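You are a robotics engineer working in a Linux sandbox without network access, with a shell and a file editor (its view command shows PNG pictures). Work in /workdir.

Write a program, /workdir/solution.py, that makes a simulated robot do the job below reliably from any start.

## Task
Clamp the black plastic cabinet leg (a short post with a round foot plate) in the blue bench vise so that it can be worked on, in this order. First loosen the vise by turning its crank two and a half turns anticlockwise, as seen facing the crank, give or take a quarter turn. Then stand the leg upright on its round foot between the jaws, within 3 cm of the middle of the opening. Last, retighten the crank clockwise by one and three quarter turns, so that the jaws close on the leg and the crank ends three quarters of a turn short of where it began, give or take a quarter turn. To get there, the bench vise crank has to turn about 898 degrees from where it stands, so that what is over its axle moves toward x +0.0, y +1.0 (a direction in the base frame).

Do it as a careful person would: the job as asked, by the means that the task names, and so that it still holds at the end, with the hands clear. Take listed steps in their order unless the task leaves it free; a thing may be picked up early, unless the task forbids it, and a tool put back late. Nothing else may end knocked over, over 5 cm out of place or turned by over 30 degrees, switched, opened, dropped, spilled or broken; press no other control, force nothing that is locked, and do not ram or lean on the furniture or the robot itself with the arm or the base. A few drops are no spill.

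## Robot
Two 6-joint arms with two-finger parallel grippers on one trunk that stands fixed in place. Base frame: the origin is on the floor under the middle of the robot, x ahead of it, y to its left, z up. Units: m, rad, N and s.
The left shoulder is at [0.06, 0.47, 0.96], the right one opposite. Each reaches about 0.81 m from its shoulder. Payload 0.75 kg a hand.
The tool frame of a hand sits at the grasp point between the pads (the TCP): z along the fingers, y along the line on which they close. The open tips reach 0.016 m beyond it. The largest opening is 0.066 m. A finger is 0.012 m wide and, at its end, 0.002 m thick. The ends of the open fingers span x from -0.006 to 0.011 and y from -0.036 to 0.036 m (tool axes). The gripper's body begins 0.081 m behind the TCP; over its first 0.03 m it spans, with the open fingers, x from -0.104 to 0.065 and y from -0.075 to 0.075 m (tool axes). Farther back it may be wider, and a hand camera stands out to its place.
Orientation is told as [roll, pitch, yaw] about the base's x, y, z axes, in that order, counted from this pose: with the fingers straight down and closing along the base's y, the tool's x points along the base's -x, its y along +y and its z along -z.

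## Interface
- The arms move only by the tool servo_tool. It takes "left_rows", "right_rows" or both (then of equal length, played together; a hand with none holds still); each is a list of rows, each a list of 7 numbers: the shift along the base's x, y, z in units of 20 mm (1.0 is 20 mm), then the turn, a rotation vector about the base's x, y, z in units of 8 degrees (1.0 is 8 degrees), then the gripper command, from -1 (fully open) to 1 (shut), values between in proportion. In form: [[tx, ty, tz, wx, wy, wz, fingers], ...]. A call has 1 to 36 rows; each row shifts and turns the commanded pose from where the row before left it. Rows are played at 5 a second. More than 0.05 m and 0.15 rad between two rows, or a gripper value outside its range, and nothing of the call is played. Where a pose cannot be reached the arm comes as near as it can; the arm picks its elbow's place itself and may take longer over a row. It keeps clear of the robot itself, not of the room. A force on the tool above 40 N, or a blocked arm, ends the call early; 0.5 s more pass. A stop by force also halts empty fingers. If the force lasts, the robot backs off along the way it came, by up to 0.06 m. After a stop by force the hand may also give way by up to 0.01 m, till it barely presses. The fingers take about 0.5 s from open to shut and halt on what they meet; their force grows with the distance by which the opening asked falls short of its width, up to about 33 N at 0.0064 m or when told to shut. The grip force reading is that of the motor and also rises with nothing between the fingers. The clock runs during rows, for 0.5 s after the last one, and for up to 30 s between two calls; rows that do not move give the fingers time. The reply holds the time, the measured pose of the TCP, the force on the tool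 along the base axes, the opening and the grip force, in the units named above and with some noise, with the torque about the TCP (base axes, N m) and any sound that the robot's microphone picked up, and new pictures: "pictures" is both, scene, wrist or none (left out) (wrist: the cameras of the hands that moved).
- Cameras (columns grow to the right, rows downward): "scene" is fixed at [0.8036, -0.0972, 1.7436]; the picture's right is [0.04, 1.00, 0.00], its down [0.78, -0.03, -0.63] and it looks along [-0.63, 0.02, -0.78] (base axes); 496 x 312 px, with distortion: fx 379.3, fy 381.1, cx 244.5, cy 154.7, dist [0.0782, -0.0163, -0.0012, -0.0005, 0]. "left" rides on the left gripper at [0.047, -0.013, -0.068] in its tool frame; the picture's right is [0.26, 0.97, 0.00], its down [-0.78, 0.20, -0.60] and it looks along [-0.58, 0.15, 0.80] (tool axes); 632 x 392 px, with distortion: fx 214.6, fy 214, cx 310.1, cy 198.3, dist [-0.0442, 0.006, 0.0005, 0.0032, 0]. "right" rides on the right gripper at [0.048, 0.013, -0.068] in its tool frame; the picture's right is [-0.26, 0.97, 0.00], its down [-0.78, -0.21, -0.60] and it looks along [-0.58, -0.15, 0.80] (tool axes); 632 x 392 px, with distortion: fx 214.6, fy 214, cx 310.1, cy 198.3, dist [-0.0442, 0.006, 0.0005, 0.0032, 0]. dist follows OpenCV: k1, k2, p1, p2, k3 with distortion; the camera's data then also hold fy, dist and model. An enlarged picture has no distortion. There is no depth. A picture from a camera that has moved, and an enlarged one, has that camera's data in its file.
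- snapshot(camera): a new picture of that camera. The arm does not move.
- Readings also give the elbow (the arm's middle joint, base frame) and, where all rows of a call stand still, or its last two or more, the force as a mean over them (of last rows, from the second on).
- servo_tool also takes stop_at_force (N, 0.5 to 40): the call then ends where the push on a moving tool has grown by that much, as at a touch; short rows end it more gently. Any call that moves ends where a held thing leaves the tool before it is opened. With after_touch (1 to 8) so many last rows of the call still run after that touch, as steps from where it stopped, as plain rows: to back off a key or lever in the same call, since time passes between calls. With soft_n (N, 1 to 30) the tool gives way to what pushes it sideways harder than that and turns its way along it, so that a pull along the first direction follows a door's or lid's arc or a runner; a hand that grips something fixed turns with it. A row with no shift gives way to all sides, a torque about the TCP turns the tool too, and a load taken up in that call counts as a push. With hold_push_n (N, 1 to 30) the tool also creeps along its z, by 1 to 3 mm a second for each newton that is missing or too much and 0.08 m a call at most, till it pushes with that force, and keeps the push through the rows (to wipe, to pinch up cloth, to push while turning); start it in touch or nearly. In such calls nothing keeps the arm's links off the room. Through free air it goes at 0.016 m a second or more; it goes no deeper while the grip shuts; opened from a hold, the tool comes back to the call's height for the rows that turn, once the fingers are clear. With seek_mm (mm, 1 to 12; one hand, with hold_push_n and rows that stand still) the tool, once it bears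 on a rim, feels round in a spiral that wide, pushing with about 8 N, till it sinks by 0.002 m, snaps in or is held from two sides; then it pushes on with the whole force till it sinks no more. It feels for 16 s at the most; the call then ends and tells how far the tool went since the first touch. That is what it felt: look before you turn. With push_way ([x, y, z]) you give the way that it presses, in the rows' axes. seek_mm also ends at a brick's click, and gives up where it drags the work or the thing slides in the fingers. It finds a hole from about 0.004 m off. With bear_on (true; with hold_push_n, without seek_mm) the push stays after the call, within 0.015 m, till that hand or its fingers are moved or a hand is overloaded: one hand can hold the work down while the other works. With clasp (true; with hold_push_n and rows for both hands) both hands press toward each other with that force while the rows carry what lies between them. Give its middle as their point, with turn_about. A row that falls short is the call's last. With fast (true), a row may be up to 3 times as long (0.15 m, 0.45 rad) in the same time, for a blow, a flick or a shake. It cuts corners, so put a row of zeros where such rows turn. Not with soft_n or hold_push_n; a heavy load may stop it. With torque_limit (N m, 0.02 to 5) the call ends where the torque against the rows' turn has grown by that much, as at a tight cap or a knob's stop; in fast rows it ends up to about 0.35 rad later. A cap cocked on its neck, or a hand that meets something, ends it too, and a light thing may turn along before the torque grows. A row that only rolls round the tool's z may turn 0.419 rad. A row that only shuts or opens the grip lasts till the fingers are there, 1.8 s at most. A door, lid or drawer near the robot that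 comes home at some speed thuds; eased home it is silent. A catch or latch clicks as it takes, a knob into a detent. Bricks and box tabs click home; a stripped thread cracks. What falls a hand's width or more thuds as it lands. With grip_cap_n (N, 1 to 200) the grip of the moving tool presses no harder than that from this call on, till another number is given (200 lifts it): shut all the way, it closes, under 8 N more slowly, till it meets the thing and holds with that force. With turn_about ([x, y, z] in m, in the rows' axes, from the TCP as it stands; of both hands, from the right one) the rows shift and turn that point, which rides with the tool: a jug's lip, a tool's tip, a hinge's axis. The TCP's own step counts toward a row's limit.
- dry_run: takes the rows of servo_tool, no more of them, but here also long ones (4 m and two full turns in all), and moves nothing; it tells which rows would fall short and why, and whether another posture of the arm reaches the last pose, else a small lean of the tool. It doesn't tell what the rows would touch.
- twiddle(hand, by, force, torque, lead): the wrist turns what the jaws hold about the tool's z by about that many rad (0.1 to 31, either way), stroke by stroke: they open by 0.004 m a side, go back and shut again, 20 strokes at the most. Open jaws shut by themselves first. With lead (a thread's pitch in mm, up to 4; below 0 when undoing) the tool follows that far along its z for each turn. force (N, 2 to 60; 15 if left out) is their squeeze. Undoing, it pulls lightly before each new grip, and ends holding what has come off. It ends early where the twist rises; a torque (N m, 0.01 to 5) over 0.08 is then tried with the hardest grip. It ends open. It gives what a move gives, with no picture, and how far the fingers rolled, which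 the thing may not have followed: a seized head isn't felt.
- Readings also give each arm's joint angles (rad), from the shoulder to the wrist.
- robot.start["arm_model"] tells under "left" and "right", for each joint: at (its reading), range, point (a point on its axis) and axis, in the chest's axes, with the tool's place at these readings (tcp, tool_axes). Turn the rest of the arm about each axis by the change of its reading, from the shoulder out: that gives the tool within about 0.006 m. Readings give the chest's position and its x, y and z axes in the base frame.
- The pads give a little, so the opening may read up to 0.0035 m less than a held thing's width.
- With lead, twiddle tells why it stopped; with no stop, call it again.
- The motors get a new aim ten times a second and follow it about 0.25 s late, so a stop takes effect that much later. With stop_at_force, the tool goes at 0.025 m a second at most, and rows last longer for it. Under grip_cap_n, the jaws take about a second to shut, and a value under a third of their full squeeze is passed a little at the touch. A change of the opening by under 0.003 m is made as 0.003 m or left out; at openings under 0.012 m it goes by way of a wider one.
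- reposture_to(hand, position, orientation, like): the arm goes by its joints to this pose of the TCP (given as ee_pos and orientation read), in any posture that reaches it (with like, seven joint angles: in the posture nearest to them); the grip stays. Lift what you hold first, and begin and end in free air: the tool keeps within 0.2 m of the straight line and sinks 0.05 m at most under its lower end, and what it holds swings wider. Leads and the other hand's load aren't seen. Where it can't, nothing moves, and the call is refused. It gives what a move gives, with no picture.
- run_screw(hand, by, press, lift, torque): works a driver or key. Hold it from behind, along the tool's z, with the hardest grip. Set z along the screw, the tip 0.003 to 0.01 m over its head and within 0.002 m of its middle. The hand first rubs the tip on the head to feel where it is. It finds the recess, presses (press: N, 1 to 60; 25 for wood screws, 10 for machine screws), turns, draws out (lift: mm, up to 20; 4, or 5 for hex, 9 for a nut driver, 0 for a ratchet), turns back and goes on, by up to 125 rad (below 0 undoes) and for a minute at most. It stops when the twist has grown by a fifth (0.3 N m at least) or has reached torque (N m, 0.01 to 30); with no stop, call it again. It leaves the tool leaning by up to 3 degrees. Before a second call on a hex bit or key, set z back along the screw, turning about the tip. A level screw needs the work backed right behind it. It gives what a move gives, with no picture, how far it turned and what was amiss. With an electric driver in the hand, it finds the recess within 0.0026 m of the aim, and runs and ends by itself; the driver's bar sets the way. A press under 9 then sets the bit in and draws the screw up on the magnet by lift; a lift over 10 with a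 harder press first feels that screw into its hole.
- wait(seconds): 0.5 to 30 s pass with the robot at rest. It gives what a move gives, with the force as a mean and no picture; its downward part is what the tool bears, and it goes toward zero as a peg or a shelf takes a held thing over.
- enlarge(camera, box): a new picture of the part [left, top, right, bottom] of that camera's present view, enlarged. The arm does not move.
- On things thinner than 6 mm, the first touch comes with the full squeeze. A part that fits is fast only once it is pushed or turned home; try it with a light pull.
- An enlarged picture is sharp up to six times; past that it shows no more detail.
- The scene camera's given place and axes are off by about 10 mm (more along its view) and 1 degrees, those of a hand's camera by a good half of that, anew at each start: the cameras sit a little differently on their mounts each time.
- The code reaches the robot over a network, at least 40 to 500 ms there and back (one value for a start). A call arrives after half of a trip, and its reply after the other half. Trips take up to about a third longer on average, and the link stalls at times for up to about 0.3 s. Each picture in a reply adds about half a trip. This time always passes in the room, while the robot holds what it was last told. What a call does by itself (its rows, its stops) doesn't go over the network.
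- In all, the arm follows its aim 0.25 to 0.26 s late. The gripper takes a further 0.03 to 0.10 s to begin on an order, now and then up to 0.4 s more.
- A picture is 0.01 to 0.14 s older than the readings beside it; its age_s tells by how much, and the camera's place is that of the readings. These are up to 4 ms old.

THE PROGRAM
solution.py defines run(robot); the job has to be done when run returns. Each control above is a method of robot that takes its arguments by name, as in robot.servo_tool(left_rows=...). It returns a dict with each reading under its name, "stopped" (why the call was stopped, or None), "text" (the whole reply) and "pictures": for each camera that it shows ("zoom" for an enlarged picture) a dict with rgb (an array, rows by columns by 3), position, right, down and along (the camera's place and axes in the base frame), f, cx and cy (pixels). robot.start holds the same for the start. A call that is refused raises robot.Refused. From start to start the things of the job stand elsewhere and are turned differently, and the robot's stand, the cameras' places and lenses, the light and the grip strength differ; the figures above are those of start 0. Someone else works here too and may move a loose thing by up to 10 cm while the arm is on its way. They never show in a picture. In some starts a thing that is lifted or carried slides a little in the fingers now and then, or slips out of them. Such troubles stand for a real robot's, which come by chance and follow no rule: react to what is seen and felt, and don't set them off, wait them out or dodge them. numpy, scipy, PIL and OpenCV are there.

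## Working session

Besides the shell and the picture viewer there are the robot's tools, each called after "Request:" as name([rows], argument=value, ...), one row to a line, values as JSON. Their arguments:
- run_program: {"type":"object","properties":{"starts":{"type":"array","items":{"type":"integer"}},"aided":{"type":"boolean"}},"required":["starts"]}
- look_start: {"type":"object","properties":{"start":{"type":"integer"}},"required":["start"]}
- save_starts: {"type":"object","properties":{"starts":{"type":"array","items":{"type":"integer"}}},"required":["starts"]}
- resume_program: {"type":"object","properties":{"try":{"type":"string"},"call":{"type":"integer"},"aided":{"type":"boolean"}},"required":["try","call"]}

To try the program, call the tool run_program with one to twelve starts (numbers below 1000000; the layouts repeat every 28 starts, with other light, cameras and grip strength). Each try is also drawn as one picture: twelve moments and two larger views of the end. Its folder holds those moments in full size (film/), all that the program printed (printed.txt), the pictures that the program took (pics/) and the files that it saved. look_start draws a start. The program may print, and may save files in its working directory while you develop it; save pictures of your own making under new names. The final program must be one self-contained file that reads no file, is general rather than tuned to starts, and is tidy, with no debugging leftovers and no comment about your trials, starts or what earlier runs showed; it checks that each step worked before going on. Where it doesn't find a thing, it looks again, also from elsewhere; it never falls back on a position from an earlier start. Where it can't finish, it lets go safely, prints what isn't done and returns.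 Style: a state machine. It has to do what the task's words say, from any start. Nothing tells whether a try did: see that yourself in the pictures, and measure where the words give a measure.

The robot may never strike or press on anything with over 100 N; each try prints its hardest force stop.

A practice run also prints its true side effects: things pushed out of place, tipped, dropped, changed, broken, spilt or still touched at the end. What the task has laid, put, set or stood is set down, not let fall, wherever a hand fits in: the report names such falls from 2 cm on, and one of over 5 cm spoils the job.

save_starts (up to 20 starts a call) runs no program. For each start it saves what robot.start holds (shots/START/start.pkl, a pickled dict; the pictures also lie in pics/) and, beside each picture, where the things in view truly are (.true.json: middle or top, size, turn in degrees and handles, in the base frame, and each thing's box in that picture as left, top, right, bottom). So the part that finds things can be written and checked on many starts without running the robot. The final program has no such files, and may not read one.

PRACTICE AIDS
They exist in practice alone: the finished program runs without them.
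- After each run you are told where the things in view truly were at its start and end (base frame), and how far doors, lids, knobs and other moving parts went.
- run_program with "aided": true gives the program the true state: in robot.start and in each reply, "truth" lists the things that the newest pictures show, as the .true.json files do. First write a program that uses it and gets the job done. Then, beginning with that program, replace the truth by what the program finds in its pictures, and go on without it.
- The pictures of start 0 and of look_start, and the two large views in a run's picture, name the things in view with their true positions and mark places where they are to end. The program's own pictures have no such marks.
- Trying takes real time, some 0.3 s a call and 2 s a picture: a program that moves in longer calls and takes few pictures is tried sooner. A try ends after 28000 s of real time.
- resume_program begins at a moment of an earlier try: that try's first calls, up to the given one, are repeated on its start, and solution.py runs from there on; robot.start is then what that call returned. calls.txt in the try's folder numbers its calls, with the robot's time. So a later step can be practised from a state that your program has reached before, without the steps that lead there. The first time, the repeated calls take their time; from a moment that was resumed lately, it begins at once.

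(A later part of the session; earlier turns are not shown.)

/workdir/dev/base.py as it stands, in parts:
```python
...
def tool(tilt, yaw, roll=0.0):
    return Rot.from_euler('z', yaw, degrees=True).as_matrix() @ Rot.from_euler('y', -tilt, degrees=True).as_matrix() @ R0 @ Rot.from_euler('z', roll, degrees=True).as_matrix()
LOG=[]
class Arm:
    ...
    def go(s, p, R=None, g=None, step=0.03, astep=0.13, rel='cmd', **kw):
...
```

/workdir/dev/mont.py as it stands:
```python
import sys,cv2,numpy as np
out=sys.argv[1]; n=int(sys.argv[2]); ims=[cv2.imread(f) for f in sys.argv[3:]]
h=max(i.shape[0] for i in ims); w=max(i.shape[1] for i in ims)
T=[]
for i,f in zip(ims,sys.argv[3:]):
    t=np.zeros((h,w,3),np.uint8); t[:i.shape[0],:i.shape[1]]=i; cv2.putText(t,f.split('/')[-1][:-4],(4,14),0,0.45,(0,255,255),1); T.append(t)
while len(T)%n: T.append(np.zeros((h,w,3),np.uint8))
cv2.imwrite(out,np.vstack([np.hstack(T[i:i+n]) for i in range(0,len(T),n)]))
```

View /workdir/v/a.png

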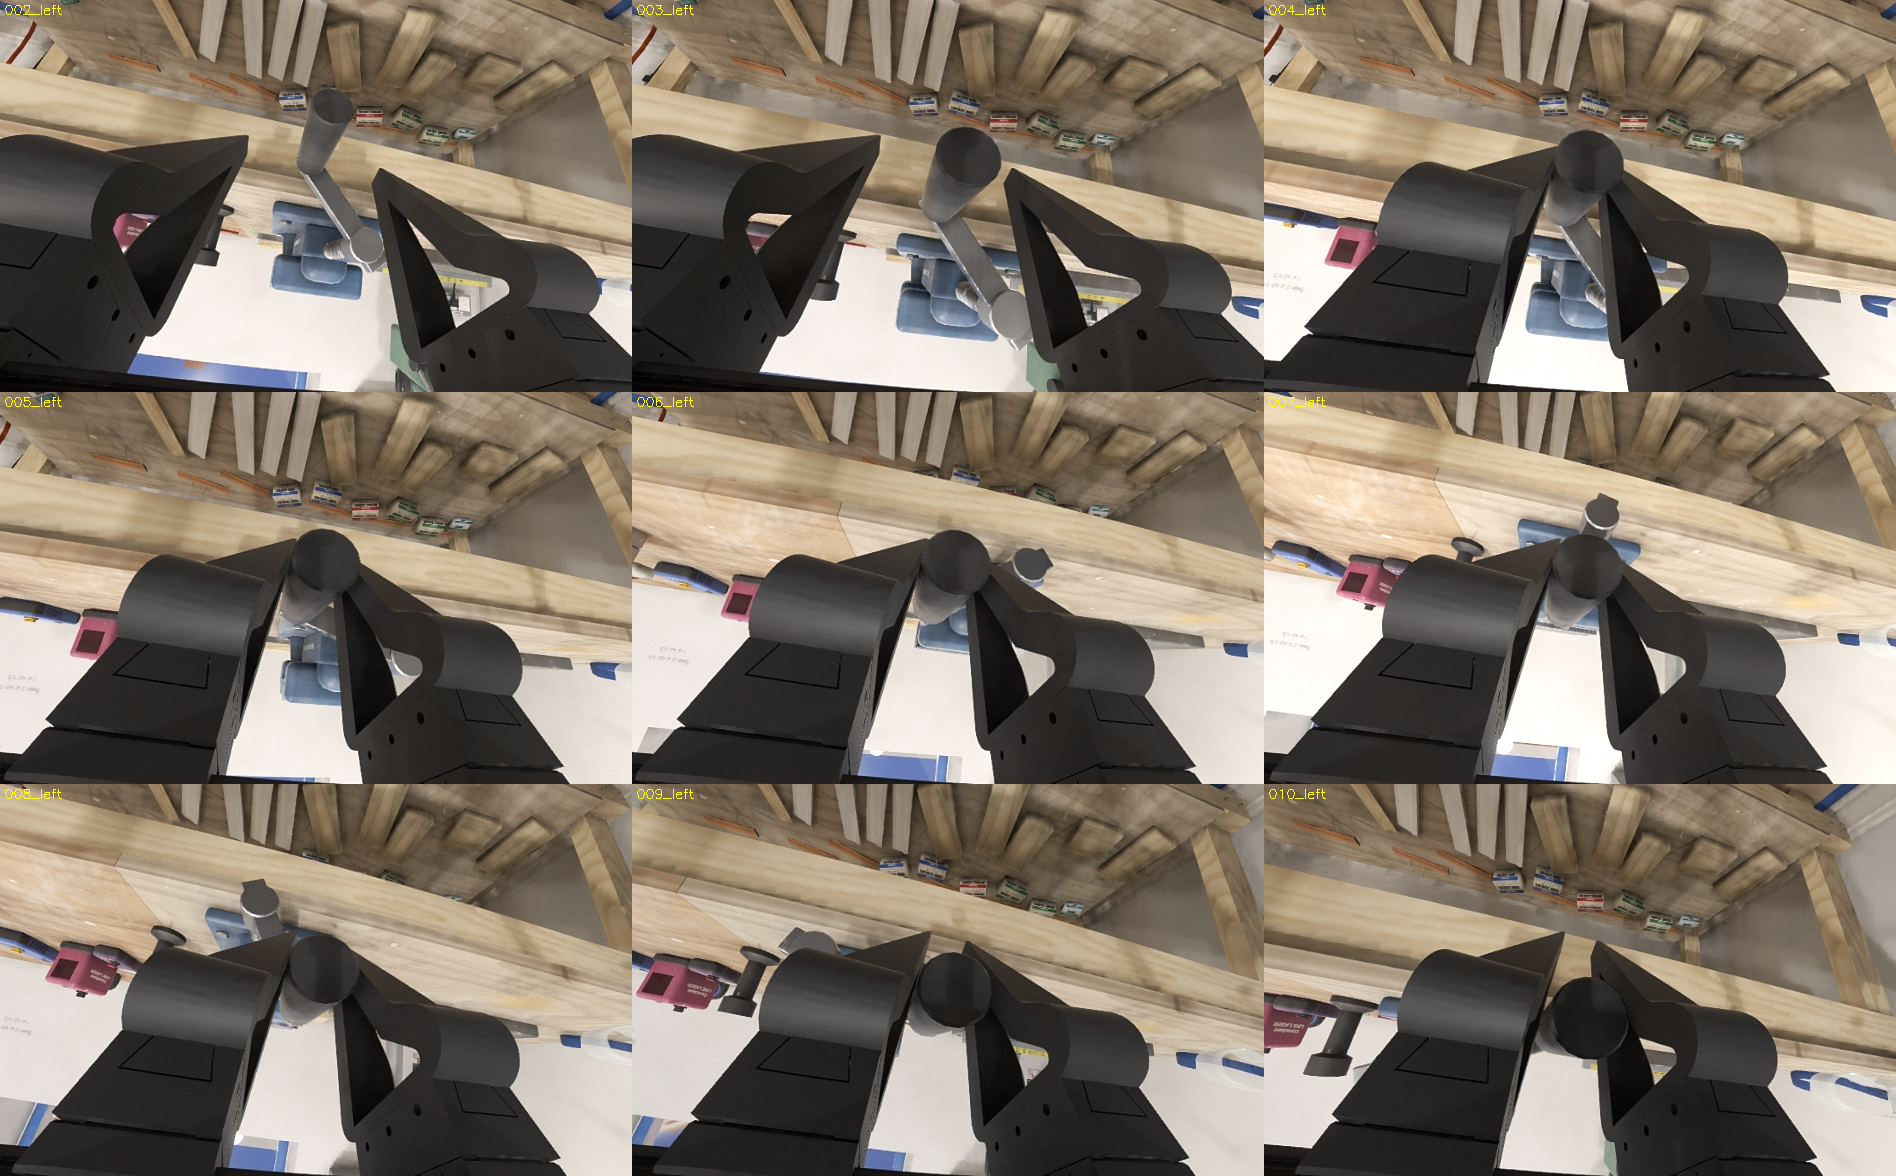

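View /workdir/runs/005_start8/film.png

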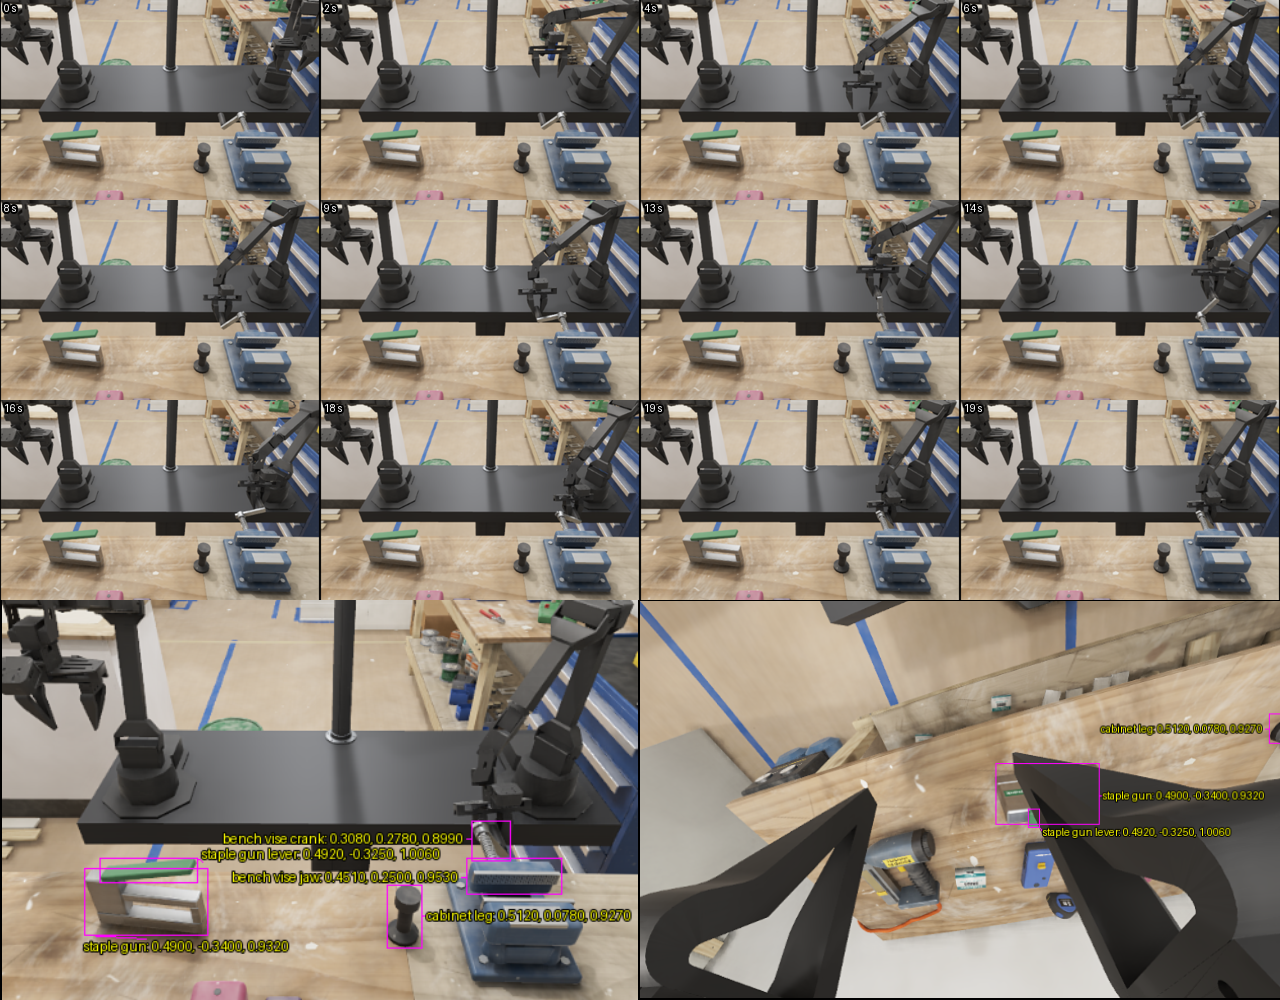

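```bash
cd /workdir; cat > dev/e3.py <<'EOF'
def tr(rep,name):
    for t in rep.get('truth',[]):
        if t['name']==name: return t
def run(robot):
    a=Arm(robot)
    c=tr(robot.start,'bench vise crank'); piv=np.array(c['pivot']); h=np.array(c['handles'][0])
    R=tool(40,0); z=R[:,2]
    h=h+[-0.01,0,0]
    a.go(h-z*0.06+[0,0,0.15],R)
    a.go(h-z*0.05,R,step=0.02)
    a.go(h+z*0.0,R,step=0.01)
    a.rows([[0,0,0,0,0,0,1]]*4); a.g=1
    th=np.arctan2(h[1]-piv[1],h[2]-piv[2])
    def P(t): return np.array([h[0],piv[1]+0.08*np.sin(t),piv[2]+0.08*np.cos(t)])
    def arc(n,st,g,zoom=False):
        nonlocal th
        rows=[]
        for i in range(n):
            d=P(th+np.radians(st))-P(th); th+=np.radians(st)
            rows.append(list(d/0.02)+[0,0,0,g])
        r=a.rows(rows,pictures='wrist')
        c=tr(r,'bench vise crank')
        print('g',g,'cmd',round(np.degrees(th)),'now',c and round(3378-c['now']-138),'err',((a.p-P(th))*1000).round(1),'h-p',c and ((np.array(c['handles'][0])-a.p)*1000).round(0),'F',r['left_wrist_force'],r['left_gripper_width'],r['left_finger_force'],np.degrees(r['left_orientation']).round(1),r['stopped'])
        if zoom: robot.enlarge(camera='left',box=[260,110,400,230])
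    arc(10,9,1,True)
    arc(2,5,1,True)
    arc(2,5,1,True)
    arc(2,5,1,True)
    for k in range(3): arc(3,5,0.1)
    for k in range(5): arc(3,-5,0.1)
    for k in range(3): arc(3,5,1)
    a.rows([[0,0,0,0,0,0,-1]]*4); a.g=-1
    a.cp=P(th); a.go(P(th)+[0,0,0.05])
    th0=th
    def P2(t): return None
    for k in range(3): arc(3,-5,-1)
    for k in range(3): arc(3,5,-1)
EOF
cat dev/base.py dev/e3.py > solution.py
```

```text
(no output)
```

Request:
run_program(starts=[8], aided=true)

```text
start 8: the program ran to its end; ended at 39 s after 31 calls; force stops 0; side effects: none; picture: runs/006_start8/film.png
truly, at the start (base frame, m): bench vise crank middle [0.313, 0.222, 0.899], turned to 3378.0 degrees (shut 0.0, open 4200.0); cabinet leg middle [0.512, 0.078, 0.927], turned -154.0 degrees; bench vise throat top [0.48, 0.25, 0.94], turned -90.0 degrees; bench vise jaw middle [0.456, 0.25, 0.953], slid to 0.0563 (shut 0.0, open 0.07); staple gun lever middle [0.492, -0.325, 1.006], turned to -0.0 degrees (shut 0.0, open 19.0); staple gun middle [0.49, -0.34, 0.932], turned -98.0 degrees
truly, at the end (base frame, m): bench vise crank middle [0.311, 0.243, 0.971], turned to 3249.6 degrees (shut 0.0, open 4200.0); cabinet leg middle [0.512, 0.078, 0.927], turned -154.0 degrees; bench vise throat top [0.48, 0.25, 0.94], turned -90.0 degrees; bench vise jaw middle [0.454, 0.25, 0.953], slid to 0.0542 (shut 0.0, open 0.07); staple gun lever middle [0.492, -0.325, 1.006], turned to -0.0 degrees (shut 0.0, open 19.0); staple gun middle [0.49, -0.34, 0.932], turned -98.0 degrees
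truly, parts that move: bench vise crank turns from 0 (shut) to 4200 (open) degrees: 3378 at the start, 3222.7 to 3378 on the way, 3249.6 at the end; bench vise jaw slides from 0 (shut) to 70 (open) mm: 56.3 at the start, 53.7 to 56.3 on the way, 54.2 at the end; staple gun lever turns from 0 (shut) to 19 (open) degrees: -0 at the start, -0 to -0 on the way, -0 at the end
3] None
g 1 cmd -38 now -46 err [ -4.3  -4.9 -12.6] h-p [13. -3.  5.] F [2.9, -20.9, -10.4] 0.0207 33.1 [  1.2 -39.3  -0.8] None
g 1 cmd -28 now -35 err [ -4.7  -5.3 -10.7] h-p [14. -4.  5.] F [-0.2, -18.6, -7.3] 0.0204 33.0 [  1.1 -39.2  -0.8] None
g 1 cmd -18 now -26 err [ -4.9  -7.3 -10.6] h-p [13. -5.  6.] F [1.0, -22.8, -7.0] 0.0199 32.9 [  0.9 -39.3  -1. ] None
g 0.1 cmd -3 now -13 err [-1.5 -6.9 -1.6] h-p [10. -7. -0.] F [1.3, -18.6, 2.6] 0.0305 2.5 [  0.2 -40.4  -1.2] None
g 0.1 cmd 12 now 3 err [-0.7 -5.2 -1.6] h-p [ 9. -8.  4.] F [2.1, -16.6, 2.8] 0.0302 1.7 [  0.5 -40.5  -1.1] None
g 0.1 cmd 27 now 17 err [-0.6 -4.3  0.1] h-p [ 9. -9.  5.] F [1.9, -16.8, 3.7] 0.0302 1.8 [  0.4 -40.4  -1.1] None
g 0.1 cmd 12 now 17 err [-0.9  6.2 -2.5] h-p [9. 1. 0.] F [-2.2, 14.8, -6.2] 0.0302 1.5 [  0.7 -40.3  -0.5] None
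g 0.1 cmd -3 now 2 err [ 0.5  5.9 -1.9] h-p [8. 1. 2.] F [-0.2, 15.8, -5.1] 0.0302 2.1 [  0.7 -40.3  -0.4] None
g 0.1 cmd -18 now -11 err [ 0.3  7.3 -2.1] h-p [8. 2. 5.] F [-2.9, 16.0, -3.2] 0.0302 1.8 [  0.9 -40.2  -0.4] None
g 0.1 cmd -33 now -25 err [ 0.3  8.1 -0.9] h-p [8. 1. 6.] F [-2.5, 16.0, -0.9] 0.0302 1.8 [  1.1 -40.3  -0.4] None
g 0.1 cmd -48 now -39 err [ 0.5  8.  -0.2] h-p [9. 1. 9.] F [-2.5, 16.2, 0.1] 0.0302 2.0 [  1.  -40.3  -0.5] None
g 1 cmd -33 now -39 err [  0.1  -3.6 -10.8] h-p [ 9. -3.  5.] F [10.3, -20.0, -9.7] 0.0204 32.8 [  1.1 -40.    0. ] None
g 1 cmd -18 now -25 err [-0.3 -5.7 -9.3] h-p [ 8. -4.  5.] F [9.3, -22.9, -9.2] 0.0199 33.0 [  0.9 -39.7  -0.4] None
g 1 cmd -3 now -10 err [-1.1 -6.3 -6.4] h-p [ 9. -3.  5.] F [7.8, -25.2, -3.8] 0.0204 32.5 [  0.6 -40.   -0.7] None
go [0.256 0.246 1.06 ] err [-1.6 -0.3 -9. ] [ 1.8  0.2 -0.4] F [-0.8, -1.6, -10.4] q [1.286, -0.386, 0.0, 2.145, -0.707, 1.262, 1.447] t 30.9 None
g -1 cmd -18 now -9 err [-1.6  4.3 47. ] h-p [ 10.   7. -44.] F [-1.5, 12.4, -5.2] 0.0661 0.0 [  1.  -39.9  -0.8] None
g -1 cmd -33 now -9 err [-1.1  5.1 47.7] h-p [  9.  25. -36.] F [-2.5, 12.2, -5.0] 0.0661 0.0 [  1.1 -39.9  -0.8] None
g -1 cmd -48 now -10 err [-1.   5.1 49.3] h-p [  9.  41. -24.] F [-2.8, 13.1, -3.8] 0.0661 0.1 [  1.1 -40.1  -0.8] None
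g -1 cmd -33 now -10 err [-0.5 -2.9 44.3] h-p [  9.  33. -33.] F [3.1, -11.2, -1.4] 0.0661 0.0 [  1.6 -40.   -1.4] None
g -1 cmd -18 now -10 err [-1.1 -4.5 46.3] h-p [  9.  16. -44.] F [3.3, -13.5, 2.4] 0.0661 0.0 [  1.1 -40.   -1.2] None
g -1 cmd -3 now -10 err [-0.6 -3.9 46.5] h-p [  9.  -6. -47.] F [3.1, -13.6, 3.6] 0.0661 0.1 [  1.1 -40.   -1.1] None
```

```bash
cd /workdir; d=$(ls -d runs/* | tail -1); cat $d/printed.txt; python3 dev/mont.py v/a.png 4 $d/pics/*zoom.png
```

```text
go [0.217 0.196 1.067] err [-0.1  2.1  0. ] [-0.   0.3  0.2] F [-0.9, 2.8, 2.7] q [1.463, -0.271, 0.0, 1.99, -0.702, 1.389, 1.583] t 1.9 None
go [0.224 0.196 0.909] err [-1.8 -0.6  4.4] [-0.6 -0.3 -0.1] F [-1.1, -2.4, 6.7] q [1.45, -0.04, 0.0, 2.323, -0.888, 0.972, 2.016] t 4.1 None
go [0.256 0.196 0.871] err [-2.3  0.1  3.1] [-0.5 -0.4 -0.2] F [-0.7, -4.0, 6.7] q [1.34, 0.082, 0.0, 2.349, -1.031, 0.822, 2.115] t 5.9 None
g 1 cmd -48 now -56 err [ -4.4  -4.  -13.8] h-p [13. -3.  5.] F [2.4, -17.3, -15.4] 0.0204 32.5 [  1.5 -39.4  -1.3] None
g 1 cmd -38 now -46 err [ -4.3  -4.9 -12.6] h-p [13. -3.  5.] F [2.9, -20.9, -10.4] 0.0207 33.1 [  1.2 -39.3  -0.8] None
g 1 cmd -28 now -35 err [ -4.7  -5.3 -10.7] h-p [14. -4.  5.] F [-0.2, -18.6, -7.3] 0.0204 33.0 [  1.1 -39.2  -0.8] None
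g 1 cmd -18 now -26 err [ -4.9  -7.3 -10.6] h-p [13. -5.  6.] F [1.0, -22.8, -7.0] 0.0199 32.9 [  0.9 -39.3  -1. ] None
g 0.1 cmd -3 now -13 err [-1.5 -6.9 -1.6] h-p [10. -7. -0.] F [1.3, -18.6, 2.6] 0.0305 2.5 [  0.2 -40.4  -1.2] None
g 0.1 cmd 12 now 3 err [-0.7 -5.2 -1.6] h-p [ 9. -8.  4.] F [2.1, -16.6, 2.8] 0.0302 1.7 [  0.5 -40.5  -1.1] None
g 0.1 cmd 27 now 17 err [-0.6 -4.3  0.1] h-p [ 9. -9.  5.] F [1.9, -16.8, 3.7] 0.0302 1.8 [  0.4 -40.4  -1.1] None
g 0.1 cmd 12 now 17 err [-0.9  6.2 -2.5] h-p [9. 1. 0.] F [-2.2, 14.8, -6.2] 0.0302 1.5 [  0.7 -40.3  -0.5] None
g 0.1 cmd -3 now 2 err [ 0.5  5.9 -1.9] h-p [8. 1. 2.] F [-0.2, 15.8, -5.1] 0.0302 2.1 [  0.7 -40.3  -0.4] None
g 0.1 cmd -18 now -11 err [ 0.3  7.3 -2.1] h-p [8. 2. 5.] F [-2.9, 16.0, -3.2] 0.0302 1.8 [  0.9 -40.2  -0.4] None
g 0.1 cmd -33 now -25 err [ 0.3  8.1 -0.9] h-p [8. 1. 6.] F [-2.5, 16.0, -0.9] 0.0302 1.8 [  1.1 -40.3  -0.4] None
g 0.1 cmd -48 now -39 err [ 0.5  8.  -0.2] h-p [9. 1. 9.] F [-2.5, 16.2, 0.1] 0.0302 2.0 [  1.  -40.3  -0.5] None
g 1 cmd -33 now -39 err [  0.1  -3.6 -10.8] h-p [ 9. -3.  5.] F [10.3, -20.0, -9.7] 0.0204 32.8 [  1.1 -40.    0. ] None
g 1 cmd -18 now -25 err [-0.3 -5.7 -9.3] h-p [ 8. -4.  5.] F [9.3, -22.9, -9.2] 0.0199 33.0 [  0.9 -39.7  -0.4] None
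g 1 cmd -3 now -10 err [-1.1 -6.3 -6.4] h-p [ 9. -3.  5.] F [7.8, -25.2, -3.8] 0.0204 32.5 [  0.6 -40.   -0.7] None
go [0.256 0.246 1.06 ] err [-1.6 -0.3 -9. ] [ 1.8  0.2 -0.4] F [-0.8, -1.6, -10.4] q [1.286, -0.386, 0.0, 2.145, -0.707, 1.262, 1.447] t 30.9 None
g -1 cmd -18 now -9 err [-1.6  4.3 47. ] h-p [ 10.   7. -44.] F [-1.5, 12.4, -5.2] 0.0661 0.0 [  1.  -39.9  -0.8] None
g -1 cmd -33 now -9 err [-1.1  5.1 47.7] h-p [  9.  25. -36.] F [-2.5, 12.2, -5.0] 0.0661 0.0 [  1.1 -39.9  -0.8] None
g -1 cmd -48 now -10 err [-1.   5.1 49.3] h-p [  9.  41. -24.] F [-2.8, 13.1, -3.8] 0.0661 0.1 [  1.1 -40.1  -0.8] None
g -1 cmd -33 now -10 err [-0.5 -2.9 44.3] h-p [  9.  33. -33.] F [3.1, -11.2, -1.4] 0.0661 0.0 [  1.6 -40.   -1.4] None
g -1 cmd -18 now -10 err [-1.1 -4.5 46.3] h-p [  9.  16. -44.] F [3.3, -13.5, 2.4] 0.0661 0.0 [  1.1 -40.   -1.2] None
g -1 cmd -3 now -10 err [-0.6 -3.9 46.5] h-p [  9.  -6. -47.] F [3.1, -13.6, 3.6] 0.0661 0.1 [  1.1 -40.   -1.1] None
```

View /workdir/v/a.png

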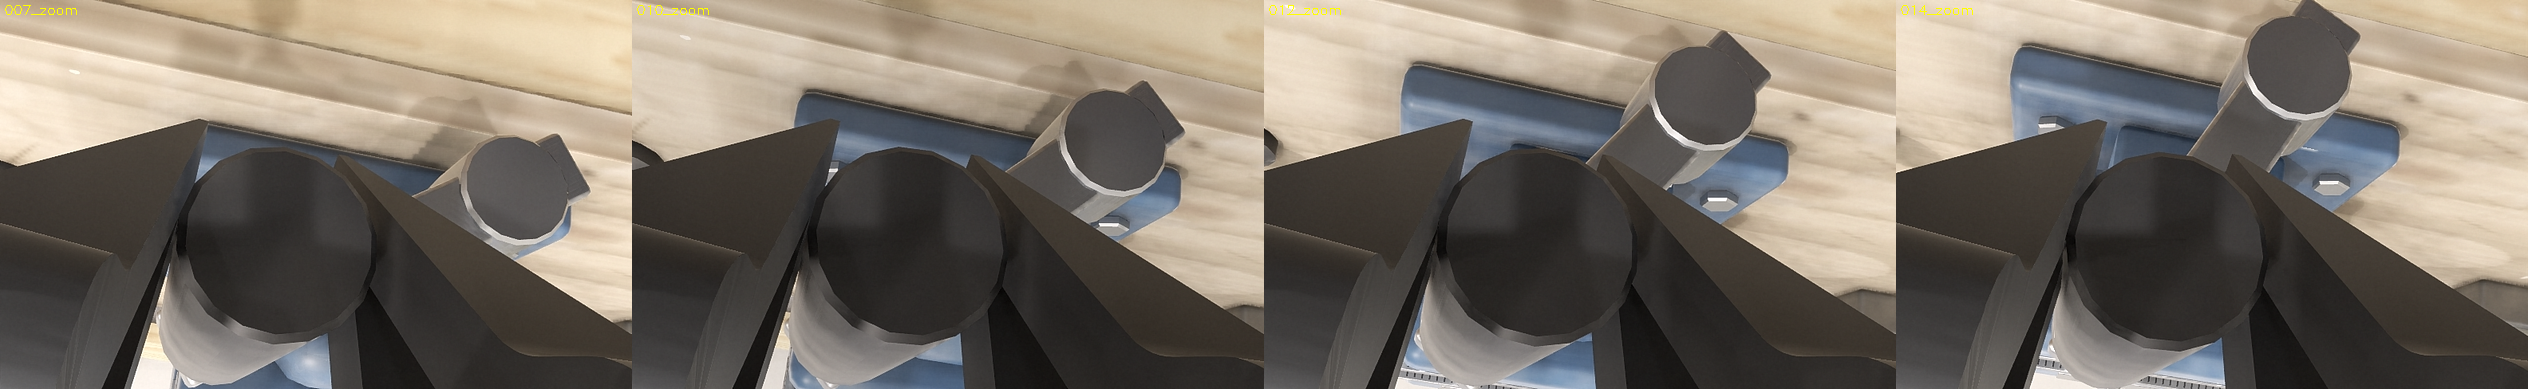

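```bash
cd /workdir; cat > dev/e4.py <<'EOF'
def tr(rep,name):
    for t in rep.get('truth',[]):
        if t['name']==name: return t
def proj(pic,X):
    X=np.atleast_2d(X)-pic['position']; c=np.stack([X@pic['right'],X@pic['down'],X@pic['along']],1)
    return c[:,:2]/c[:,2:]*pic['f']+[pic['cx'],pic['cy']], c[:,2]
def zoom(robot,cam,pic,X,size,tag):
    (u,),d=proj(pic,X); H,W=pic['rgb'].shape[:2]
    h=max(size*pic['f']/d[0]/2,H/12); w=h*W/H
    l=int(np.clip(u[0]-w,0,W-2*w)); t=int(np.clip(u[1]-h,0,H-2*h))
    r=robot.enlarge(camera=cam,box=[l,t,min(W,int(l+2*w)),min(H,int(t+2*h))])
    r['tag']=tag; LOG.append(r)
def run(robot):
    a=Arm(robot)
    c=tr(robot.start,'bench vise crank'); piv=np.array(c['pivot']); th=np.array(tr(robot.start,'bench vise throat')['top']); leg=np.array(tr(robot.start,'cabinet leg')['centre'])
    LOG.append(robot.start)
    a.go([0.3,0.5,1.2],tool(0,0))
    sp=robot.start['pictures']['scene']
    zoom(robot,'scene',sp,th+[0.01,0,-0.01],0.26,'vise')
    zoom(robot,'scene',sp,piv+[-0.02,-0.02,-0.02],0.17,'crank')
    zoom(robot,'scene',sp,leg,0.13,'leg')
    pickle.dump(LOG,open('log.pkl','wb'))
EOF
cat dev/base.py dev/e4.py > solution.py
```

```text
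(no output)
```

Request:
run_program(starts=[3,7,9,18,8,23], aided=true)

```text
start 3: the program ran to its end; ended at 3 s after 4 calls; force stops 0; side effects: none; picture: runs/007_start3/film.png
truly, at the start (base frame, m): bench vise crank middle [0.363, 0.172, 0.899], turned to 3378.0 degrees (shut 0.0, open 4200.0); cabinet leg middle [0.55, -0.028, 0.927], turned -115.0 degrees; bench vise throat top [0.53, 0.2, 0.94], turned -90.0 degrees; bench vise jaw middle [0.506, 0.2, 0.953], slid to 0.0563 (shut 0.0, open 0.07); staple gun lever middle [0.542, -0.375, 1.006], turned to -0.0 degrees (shut 0.0, open 19.0); staple gun middle [0.54, -0.39, 0.932], turned -98.0 degrees
truly, at the end (base frame, m): bench vise crank middle [0.363, 0.172, 0.899], turned to 3378.0 degrees (shut 0.0, open 4200.0); cabinet leg middle [0.55, -0.028, 0.927], turned -115.0 degrees; bench vise throat top [0.53, 0.2, 0.94], turned -90.0 degrees; staple gun lever middle [0.542, -0.375, 1.006], turned to -0.0 degrees (shut 0.0, open 19.0); staple gun middle [0.54, -0.39, 0.932], turned -98.0 degrees; bench vise jaw middle [0.506, 0.2, 0.953], slid to 0.0563 (shut 0.0, open 0.07)
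truly, parts that move: bench vise crank turns from 0 (shut) to 4200 (open) degrees: 3378 at the start, 3378 to 3378 on the way, 3378 at the end; bench vise jaw slides from 0 (shut) to 70 (open) mm: 56.3 at the start, 56.3 to 56.3 on the way, 56.3 at the end; staple gun lever turns from 0 (shut) to 19 (open) degrees: -0 at the start, -0 to -0 on the way, -0 at the end
go [0.3 0.5 1.2] err [ 0.3  0.  -2.1] [-0.5  0.5 -0.2] F [-5.0, -0.9, -13.3] q [-0.129, -0.276, 0.0, 1.388, 0.007, 2.04, -0.131] t 2.2 None

start 7: the program ran to its end; ended at 3 s after 4 calls; force stops 0; side effects: none; picture: runs/007_start7/film.png
truly, at the start (base frame, m): bench vise crank middle [0.313, 0.272, 0.899], turned to 3378.0 degrees (shut 0.0, open 4200.0); cabinet leg middle [0.483, 0.073, 0.927], turned 79.0 degrees; bench vise throat top [0.48, 0.3, 0.94], turned -90.0 degrees; bench vise jaw middle [0.456, 0.3, 0.953], slid to 0.0563 (shut 0.0, open 0.07); staple gun lever middle [0.492, -0.275, 1.006], turned to -0.0 degrees (shut 0.0, open 19.0); staple gun middle [0.49, -0.29, 0.932], turned -98.0 degrees; brad nailer trigger middle [0.62, -0.628, 0.91], slid to -0.0 (shut 0.0, open 0.008); brad nailer middle [0.649, -0.642, 0.91], turned -90.0 degrees
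truly, at the end (base frame, m): bench vise crank middle [0.313, 0.272, 0.899], turned to 3378.0 degrees (shut 0.0, open 4200.0); cabinet leg middle [0.483, 0.073, 0.927], turned 79.0 degrees; bench vise throat top [0.48, 0.3, 0.94], turned -90.0 degrees; staple gun lever middle [0.492, -0.275, 1.006], turned to -0.0 degrees (shut 0.0, open 19.0); staple gun middle [0.49, -0.29, 0.932], turned -98.0 degrees; bench vise jaw middle [0.456, 0.3, 0.953], slid to 0.0563 (shut 0.0, open 0.07); brad nailer trigger middle [0.62, -0.628, 0.91], slid to -0.0 (shut 0.0, open 0.008); brad nailer middle [0.649, -0.642, 0.91], turned -90.0 degrees
truly, parts that move: bench vise crank turns from 0 (shut) to 4200 (open) degrees: 3378 at the start, 3378 to 3378 on the way, 3378 at the end; bench vise jaw slides from 0 (shut) to 70 (open) mm: 56.3 at the start, 56.3 to 56.3 on the way, 56.3 at the end; staple gun lever turns from 0 (shut) to 19 (open) degrees: -0 at the start, -0 to -0 on the way, -0 at the end; brad nailer trigger slides from 0 (shut) to 8 (open) mm: -0 at the start, -0 to -0 on the way, -0 at the end
go [0.3 0.5 1.2] err [ 4.7 -2.3 -5.8] [-0.3  0.8 -0.1] F [0.3, -1.3, -8.4] q [-0.115, -0.267, 0.0, 1.393, 0.003, 2.03, -0.117] t 1.7 None

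start 9: the program ran to its end; ended at 3 s after 4 calls; force stops 0; side effects: none; picture: runs/007_start9/film.png
truly, at the start (base frame, m): bench vise crank middle [0.313, 0.222, 0.899], turned to 3378.0 degrees (shut 0.0, open 4200.0); cabinet leg middle [0.515, 0.095, 0.927], turned -99.0 degrees; bench vise throat top [0.48, 0.25, 0.94], turned -90.0 degrees; bench vise jaw middle [0.456, 0.25, 0.953], slid to 0.0563 (shut 0.0, open 0.07); staple gun lever middle [0.492, -0.325, 1.006], turned to -0.0 degrees (shut 0.0, open 19.0); staple gun middle [0.49, -0.34, 0.932], turned -98.0 degrees; hinge borer feed lever middle [0.648, 0.605, 1.224], turned to -0.0 degrees (shut 0.0, open 60.0)
truly, at the end (base frame, m): bench vise crank middle [0.313, 0.222, 0.899], turned to 3378.0 degrees (shut 0.0, open 4200.0); cabinet leg middle [0.515, 0.095, 0.927], turned -99.0 degrees; bench vise throat top [0.48, 0.25, 0.94], turned -90.0 degrees; staple gun lever middle [0.492, -0.325, 1.006], turned to -0.0 degrees (shut 0.0, open 19.0); staple gun middle [0.49, -0.34, 0.932], turned -98.0 degrees; hinge borer feed lever middle [0.648, 0.605, 1.224], turned to -0.0 degrees (shut 0.0, open 60.0); bench vise jaw middle [0.456, 0.25, 0.953], slid to 0.0563 (shut 0.0, open 0.07); hinge borer switch middle [0.664, 0.7, 1.143], slid to -0.0 (shut 0.0, open 0.014)
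truly, parts that move: bench vise crank turns from 0 (shut) to 4200 (open) degrees: 3378 at the start, 3378 to 3378 on the way, 3378 at the end; bench vise jaw slides from 0 (shut) to 70 (open) mm: 56.3 at the start, 56.3 to 56.3 on the way, 56.3 at the end; staple gun lever turns from 0 (shut) to 19 (open) degrees: -0 at the start, -0 to -0 on the way, -0 at the end; hinge borer feed lever turns from 0 (shut) to 60 (open) degrees: -0 at the start, -0 to -0 on the way, -0 at the end; hinge borer switch slides from 0 (shut) to 14 (open) mm: -0 at the start, -0 to -0 on the way, -0 at the end
go [0.3 0.5 1.2] err [ 1.1 -0.7 -2.5] [-0.2  0.4 -0.2] F [-4.0, 0.0, -9.6] q [-0.122, -0.276, 0.0, 1.391, 0.003, 2.037, -0.126] t 1.8 None

start 18: the program ran to its end; ended at 3 s after 4 calls; force stops 0; side effects: none; picture: runs/007_start18/film.png
truly, at the start (base frame, m): bench vise crank middle [0.363, 0.172, 0.899], turned to 3378.0 degrees (shut 0.0, open 4200.0); cabinet leg middle [0.561, -0.023, 0.927], turned -24.0 degrees; bench vise throat top [0.53, 0.2, 0.94], turned -90.0 degrees; staple gun lever middle [0.542, -0.375, 1.006], turned to -0.0 degrees (shut 0.0, open 19.0); bench vise jaw middle [0.506, 0.2, 0.953], slid to 0.0563 (shut 0.0, open 0.07); staple gun middle [0.54, -0.39, 0.932], turned -98.0 degrees
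truly, at the end (base frame, m): bench vise crank middle [0.363, 0.172, 0.899], turned to 3378.0 degrees (shut 0.0, open 4200.0); cabinet leg middle [0.561, -0.023, 0.927], turned -24.0 degrees; bench vise throat top [0.53, 0.2, 0.94], turned -90.0 degrees; staple gun lever middle [0.542, -0.375, 1.006], turned to -0.0 degrees (shut 0.0, open 19.0); staple gun middle [0.54, -0.39, 0.932], turned -98.0 degrees; hinge borer feed lever middle [0.698, 0.555, 1.224], turned to -0.0 degrees (shut 0.0, open 60.0); spanner middle [-0.003, 0.694, 0.964], turned 0.0 degrees; bench vise jaw middle [0.506, 0.2, 0.953], slid to 0.0563 (shut 0.0, open 0.07); hinge borer switch middle [0.714, 0.65, 1.143], slid to -0.0 (shut 0.0, open 0.014)
truly, parts that move: bench vise crank turns from 0 (shut) to 4200 (open) degrees: 3378 at the start, 3378 to 3378 on the way, 3378 at the end; staple gun lever turns from 0 (shut) to 19 (open) degrees: -0 at the start, -0 to -0 on the way, -0 at the end; bench vise jaw slides from 0 (shut) to 70 (open) mm: 56.3 at the start, 56.3 to 56.3 on the way, 56.3 at the end; hinge borer feed lever turns from 0 (shut) to 60 (open) degrees: -0 at the start, -0 to -0 on the way, -0 at the end; hinge borer switch slides from 0 (shut) to 14 (open) mm: -0 at the start, -0 to -0 on the way, -0 at the end
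go [0.3 0.5 1.2] err [-2.6  0.2 -0.1] [-0.6 -0.1  0.2] F [-9.7, -2.1, -15.4] q [-0.136, -0.288, 0.0, 1.391, 0.012, 2.039, -0.127] t 2.1 None

start 8: the program ran to its end; ended at 2 s after 4 calls; force stops 0; side effects: none; picture: runs/007_start8/film.png
truly, at the start (base frame, m): bench vise crank middle [0.313, 0.222, 0.899], turned to 3378.0 degrees (shut 0.0, open 4200.0); cabinet leg middle [0.512, 0.078, 0.927], turned -154.0 degrees; bench vise throat top [0.48, 0.25, 0.94], turned -90.0 degrees; bench vise jaw middle [0.456, 0.25, 0.953], slid to 0.0563 (shut 0.0, open 0.07); staple gun lever middle [0.492, -0.325, 1.006], turned to -0.0 degrees (shut 0.0, open 19.0); staple gun middle [0.49, -0.34, 0.932], turned -98.0 degrees
truly, at the end (base frame, m): bench vise crank middle [0.313, 0.222, 0.899], turned to 3378.0 degrees (shut 0.0, open 4200.0); cabinet leg middle [0.512, 0.078, 0.927], turned -154.0 degrees; bench vise throat top [0.48, 0.25, 0.94], turned -90.0 degrees; staple gun lever middle [0.492, -0.325, 1.006], turned to -0.0 degrees (shut 0.0, open 19.0); staple gun middle [0.49, -0.34, 0.932], turned -98.0 degrees; bench vise jaw middle [0.456, 0.25, 0.953], slid to 0.0563 (shut 0.0, open 0.07)
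truly, parts that move: bench vise crank turns from 0 (shut) to 4200 (open) degrees: 3378 at the start, 3378 to 3378 on the way, 3378 at the end; bench vise jaw slides from 0 (shut) to 70 (open) mm: 56.3 at the start, 56.3 to 56.3 on the way, 56.3 at the end; staple gun lever turns from 0 (shut) to 19 (open) degrees: -0 at the start, -0 to -0 on the way, -0 at the end
go [0.3 0.5 1.2] err [-1.9 -2.6 -2.4] [-0.2  0.1 -0.3] F [-10.8, -2.0, -15.1] q [-0.117, -0.29, 0.0, 1.4, 0.002, 2.033, -0.12] t 1.6 None

start 23: the program ran to its end; ended at 2 s after 4 calls; force stops 0; side effects: none; picture: runs/007_start23/film.png
truly, at the start (base frame, m): bench vise crank middle [0.363, 0.222, 0.899], turned to 3378.0 degrees (shut 0.0, open 4200.0); cabinet leg middle [0.563, 0.036, 0.927], turned -16.0 degrees; bench vise throat top [0.53, 0.25, 0.94], turned -90.0 degrees; bench vise jaw middle [0.506, 0.25, 0.953], slid to 0.0563 (shut 0.0, open 0.07); staple gun lever middle [0.542, -0.325, 1.006], turned to -0.0 degrees (shut 0.0, open 19.0); staple gun middle [0.54, -0.34, 0.932], turned -98.0 degrees
truly, at the end (base frame, m): bench vise crank middle [0.363, 0.222, 0.899], turned to 3378.0 degrees (shut 0.0, open 4200.0); cabinet leg middle [0.563, 0.036, 0.927], turned -16.0 degrees; bench vise throat top [0.53, 0.25, 0.94], turned -90.0 degrees; staple gun lever middle [0.542, -0.325, 1.006], turned to -0.0 degrees (shut 0.0, open 19.0); staple gun middle [0.54, -0.34, 0.932], turned -98.0 degrees; bench vise jaw middle [0.506, 0.25, 0.953], slid to 0.0563 (shut 0.0, open 0.07)
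truly, parts that move: bench vise crank turns from 0 (shut) to 4200 (open) degrees: 3378 at the start, 3378 to 3378 on the way, 3378 at the end; bench vise jaw slides from 0 (shut) to 70 (open) mm: 56.3 at the start, 56.3 to 56.3 on the way, 56.3 at the end; staple gun lever turns from 0 (shut) to 19 (open) degrees: -0 at the start, -0 to -0 on the way, -0 at the end
go [0.3 0.5 1.2] err [-1.  -0.8  0.9] [-0.2 -0.2 -0.1] F [-8.6, -2.0, -12.7] q [-0.124, -0.284, 0.0, 1.386, 0.003, 2.039, -0.124] t 1.8 None
```

```bash
cd /workdir; fs=""; for d in $(ls -d runs/* | tail -6); do fs="$fs $(ls $d/pics/*zoom.png)"; done; python3 dev/mont.py v/a.png 3 $fs; ls -d runs/*
```

```text
runs/002_start1
runs/004_start8
runs/005_start8
runs/006_start8
runs/007_start18
runs/007_start23
runs/007_start3
runs/007_start7
runs/007_start8
runs/007_start9
```

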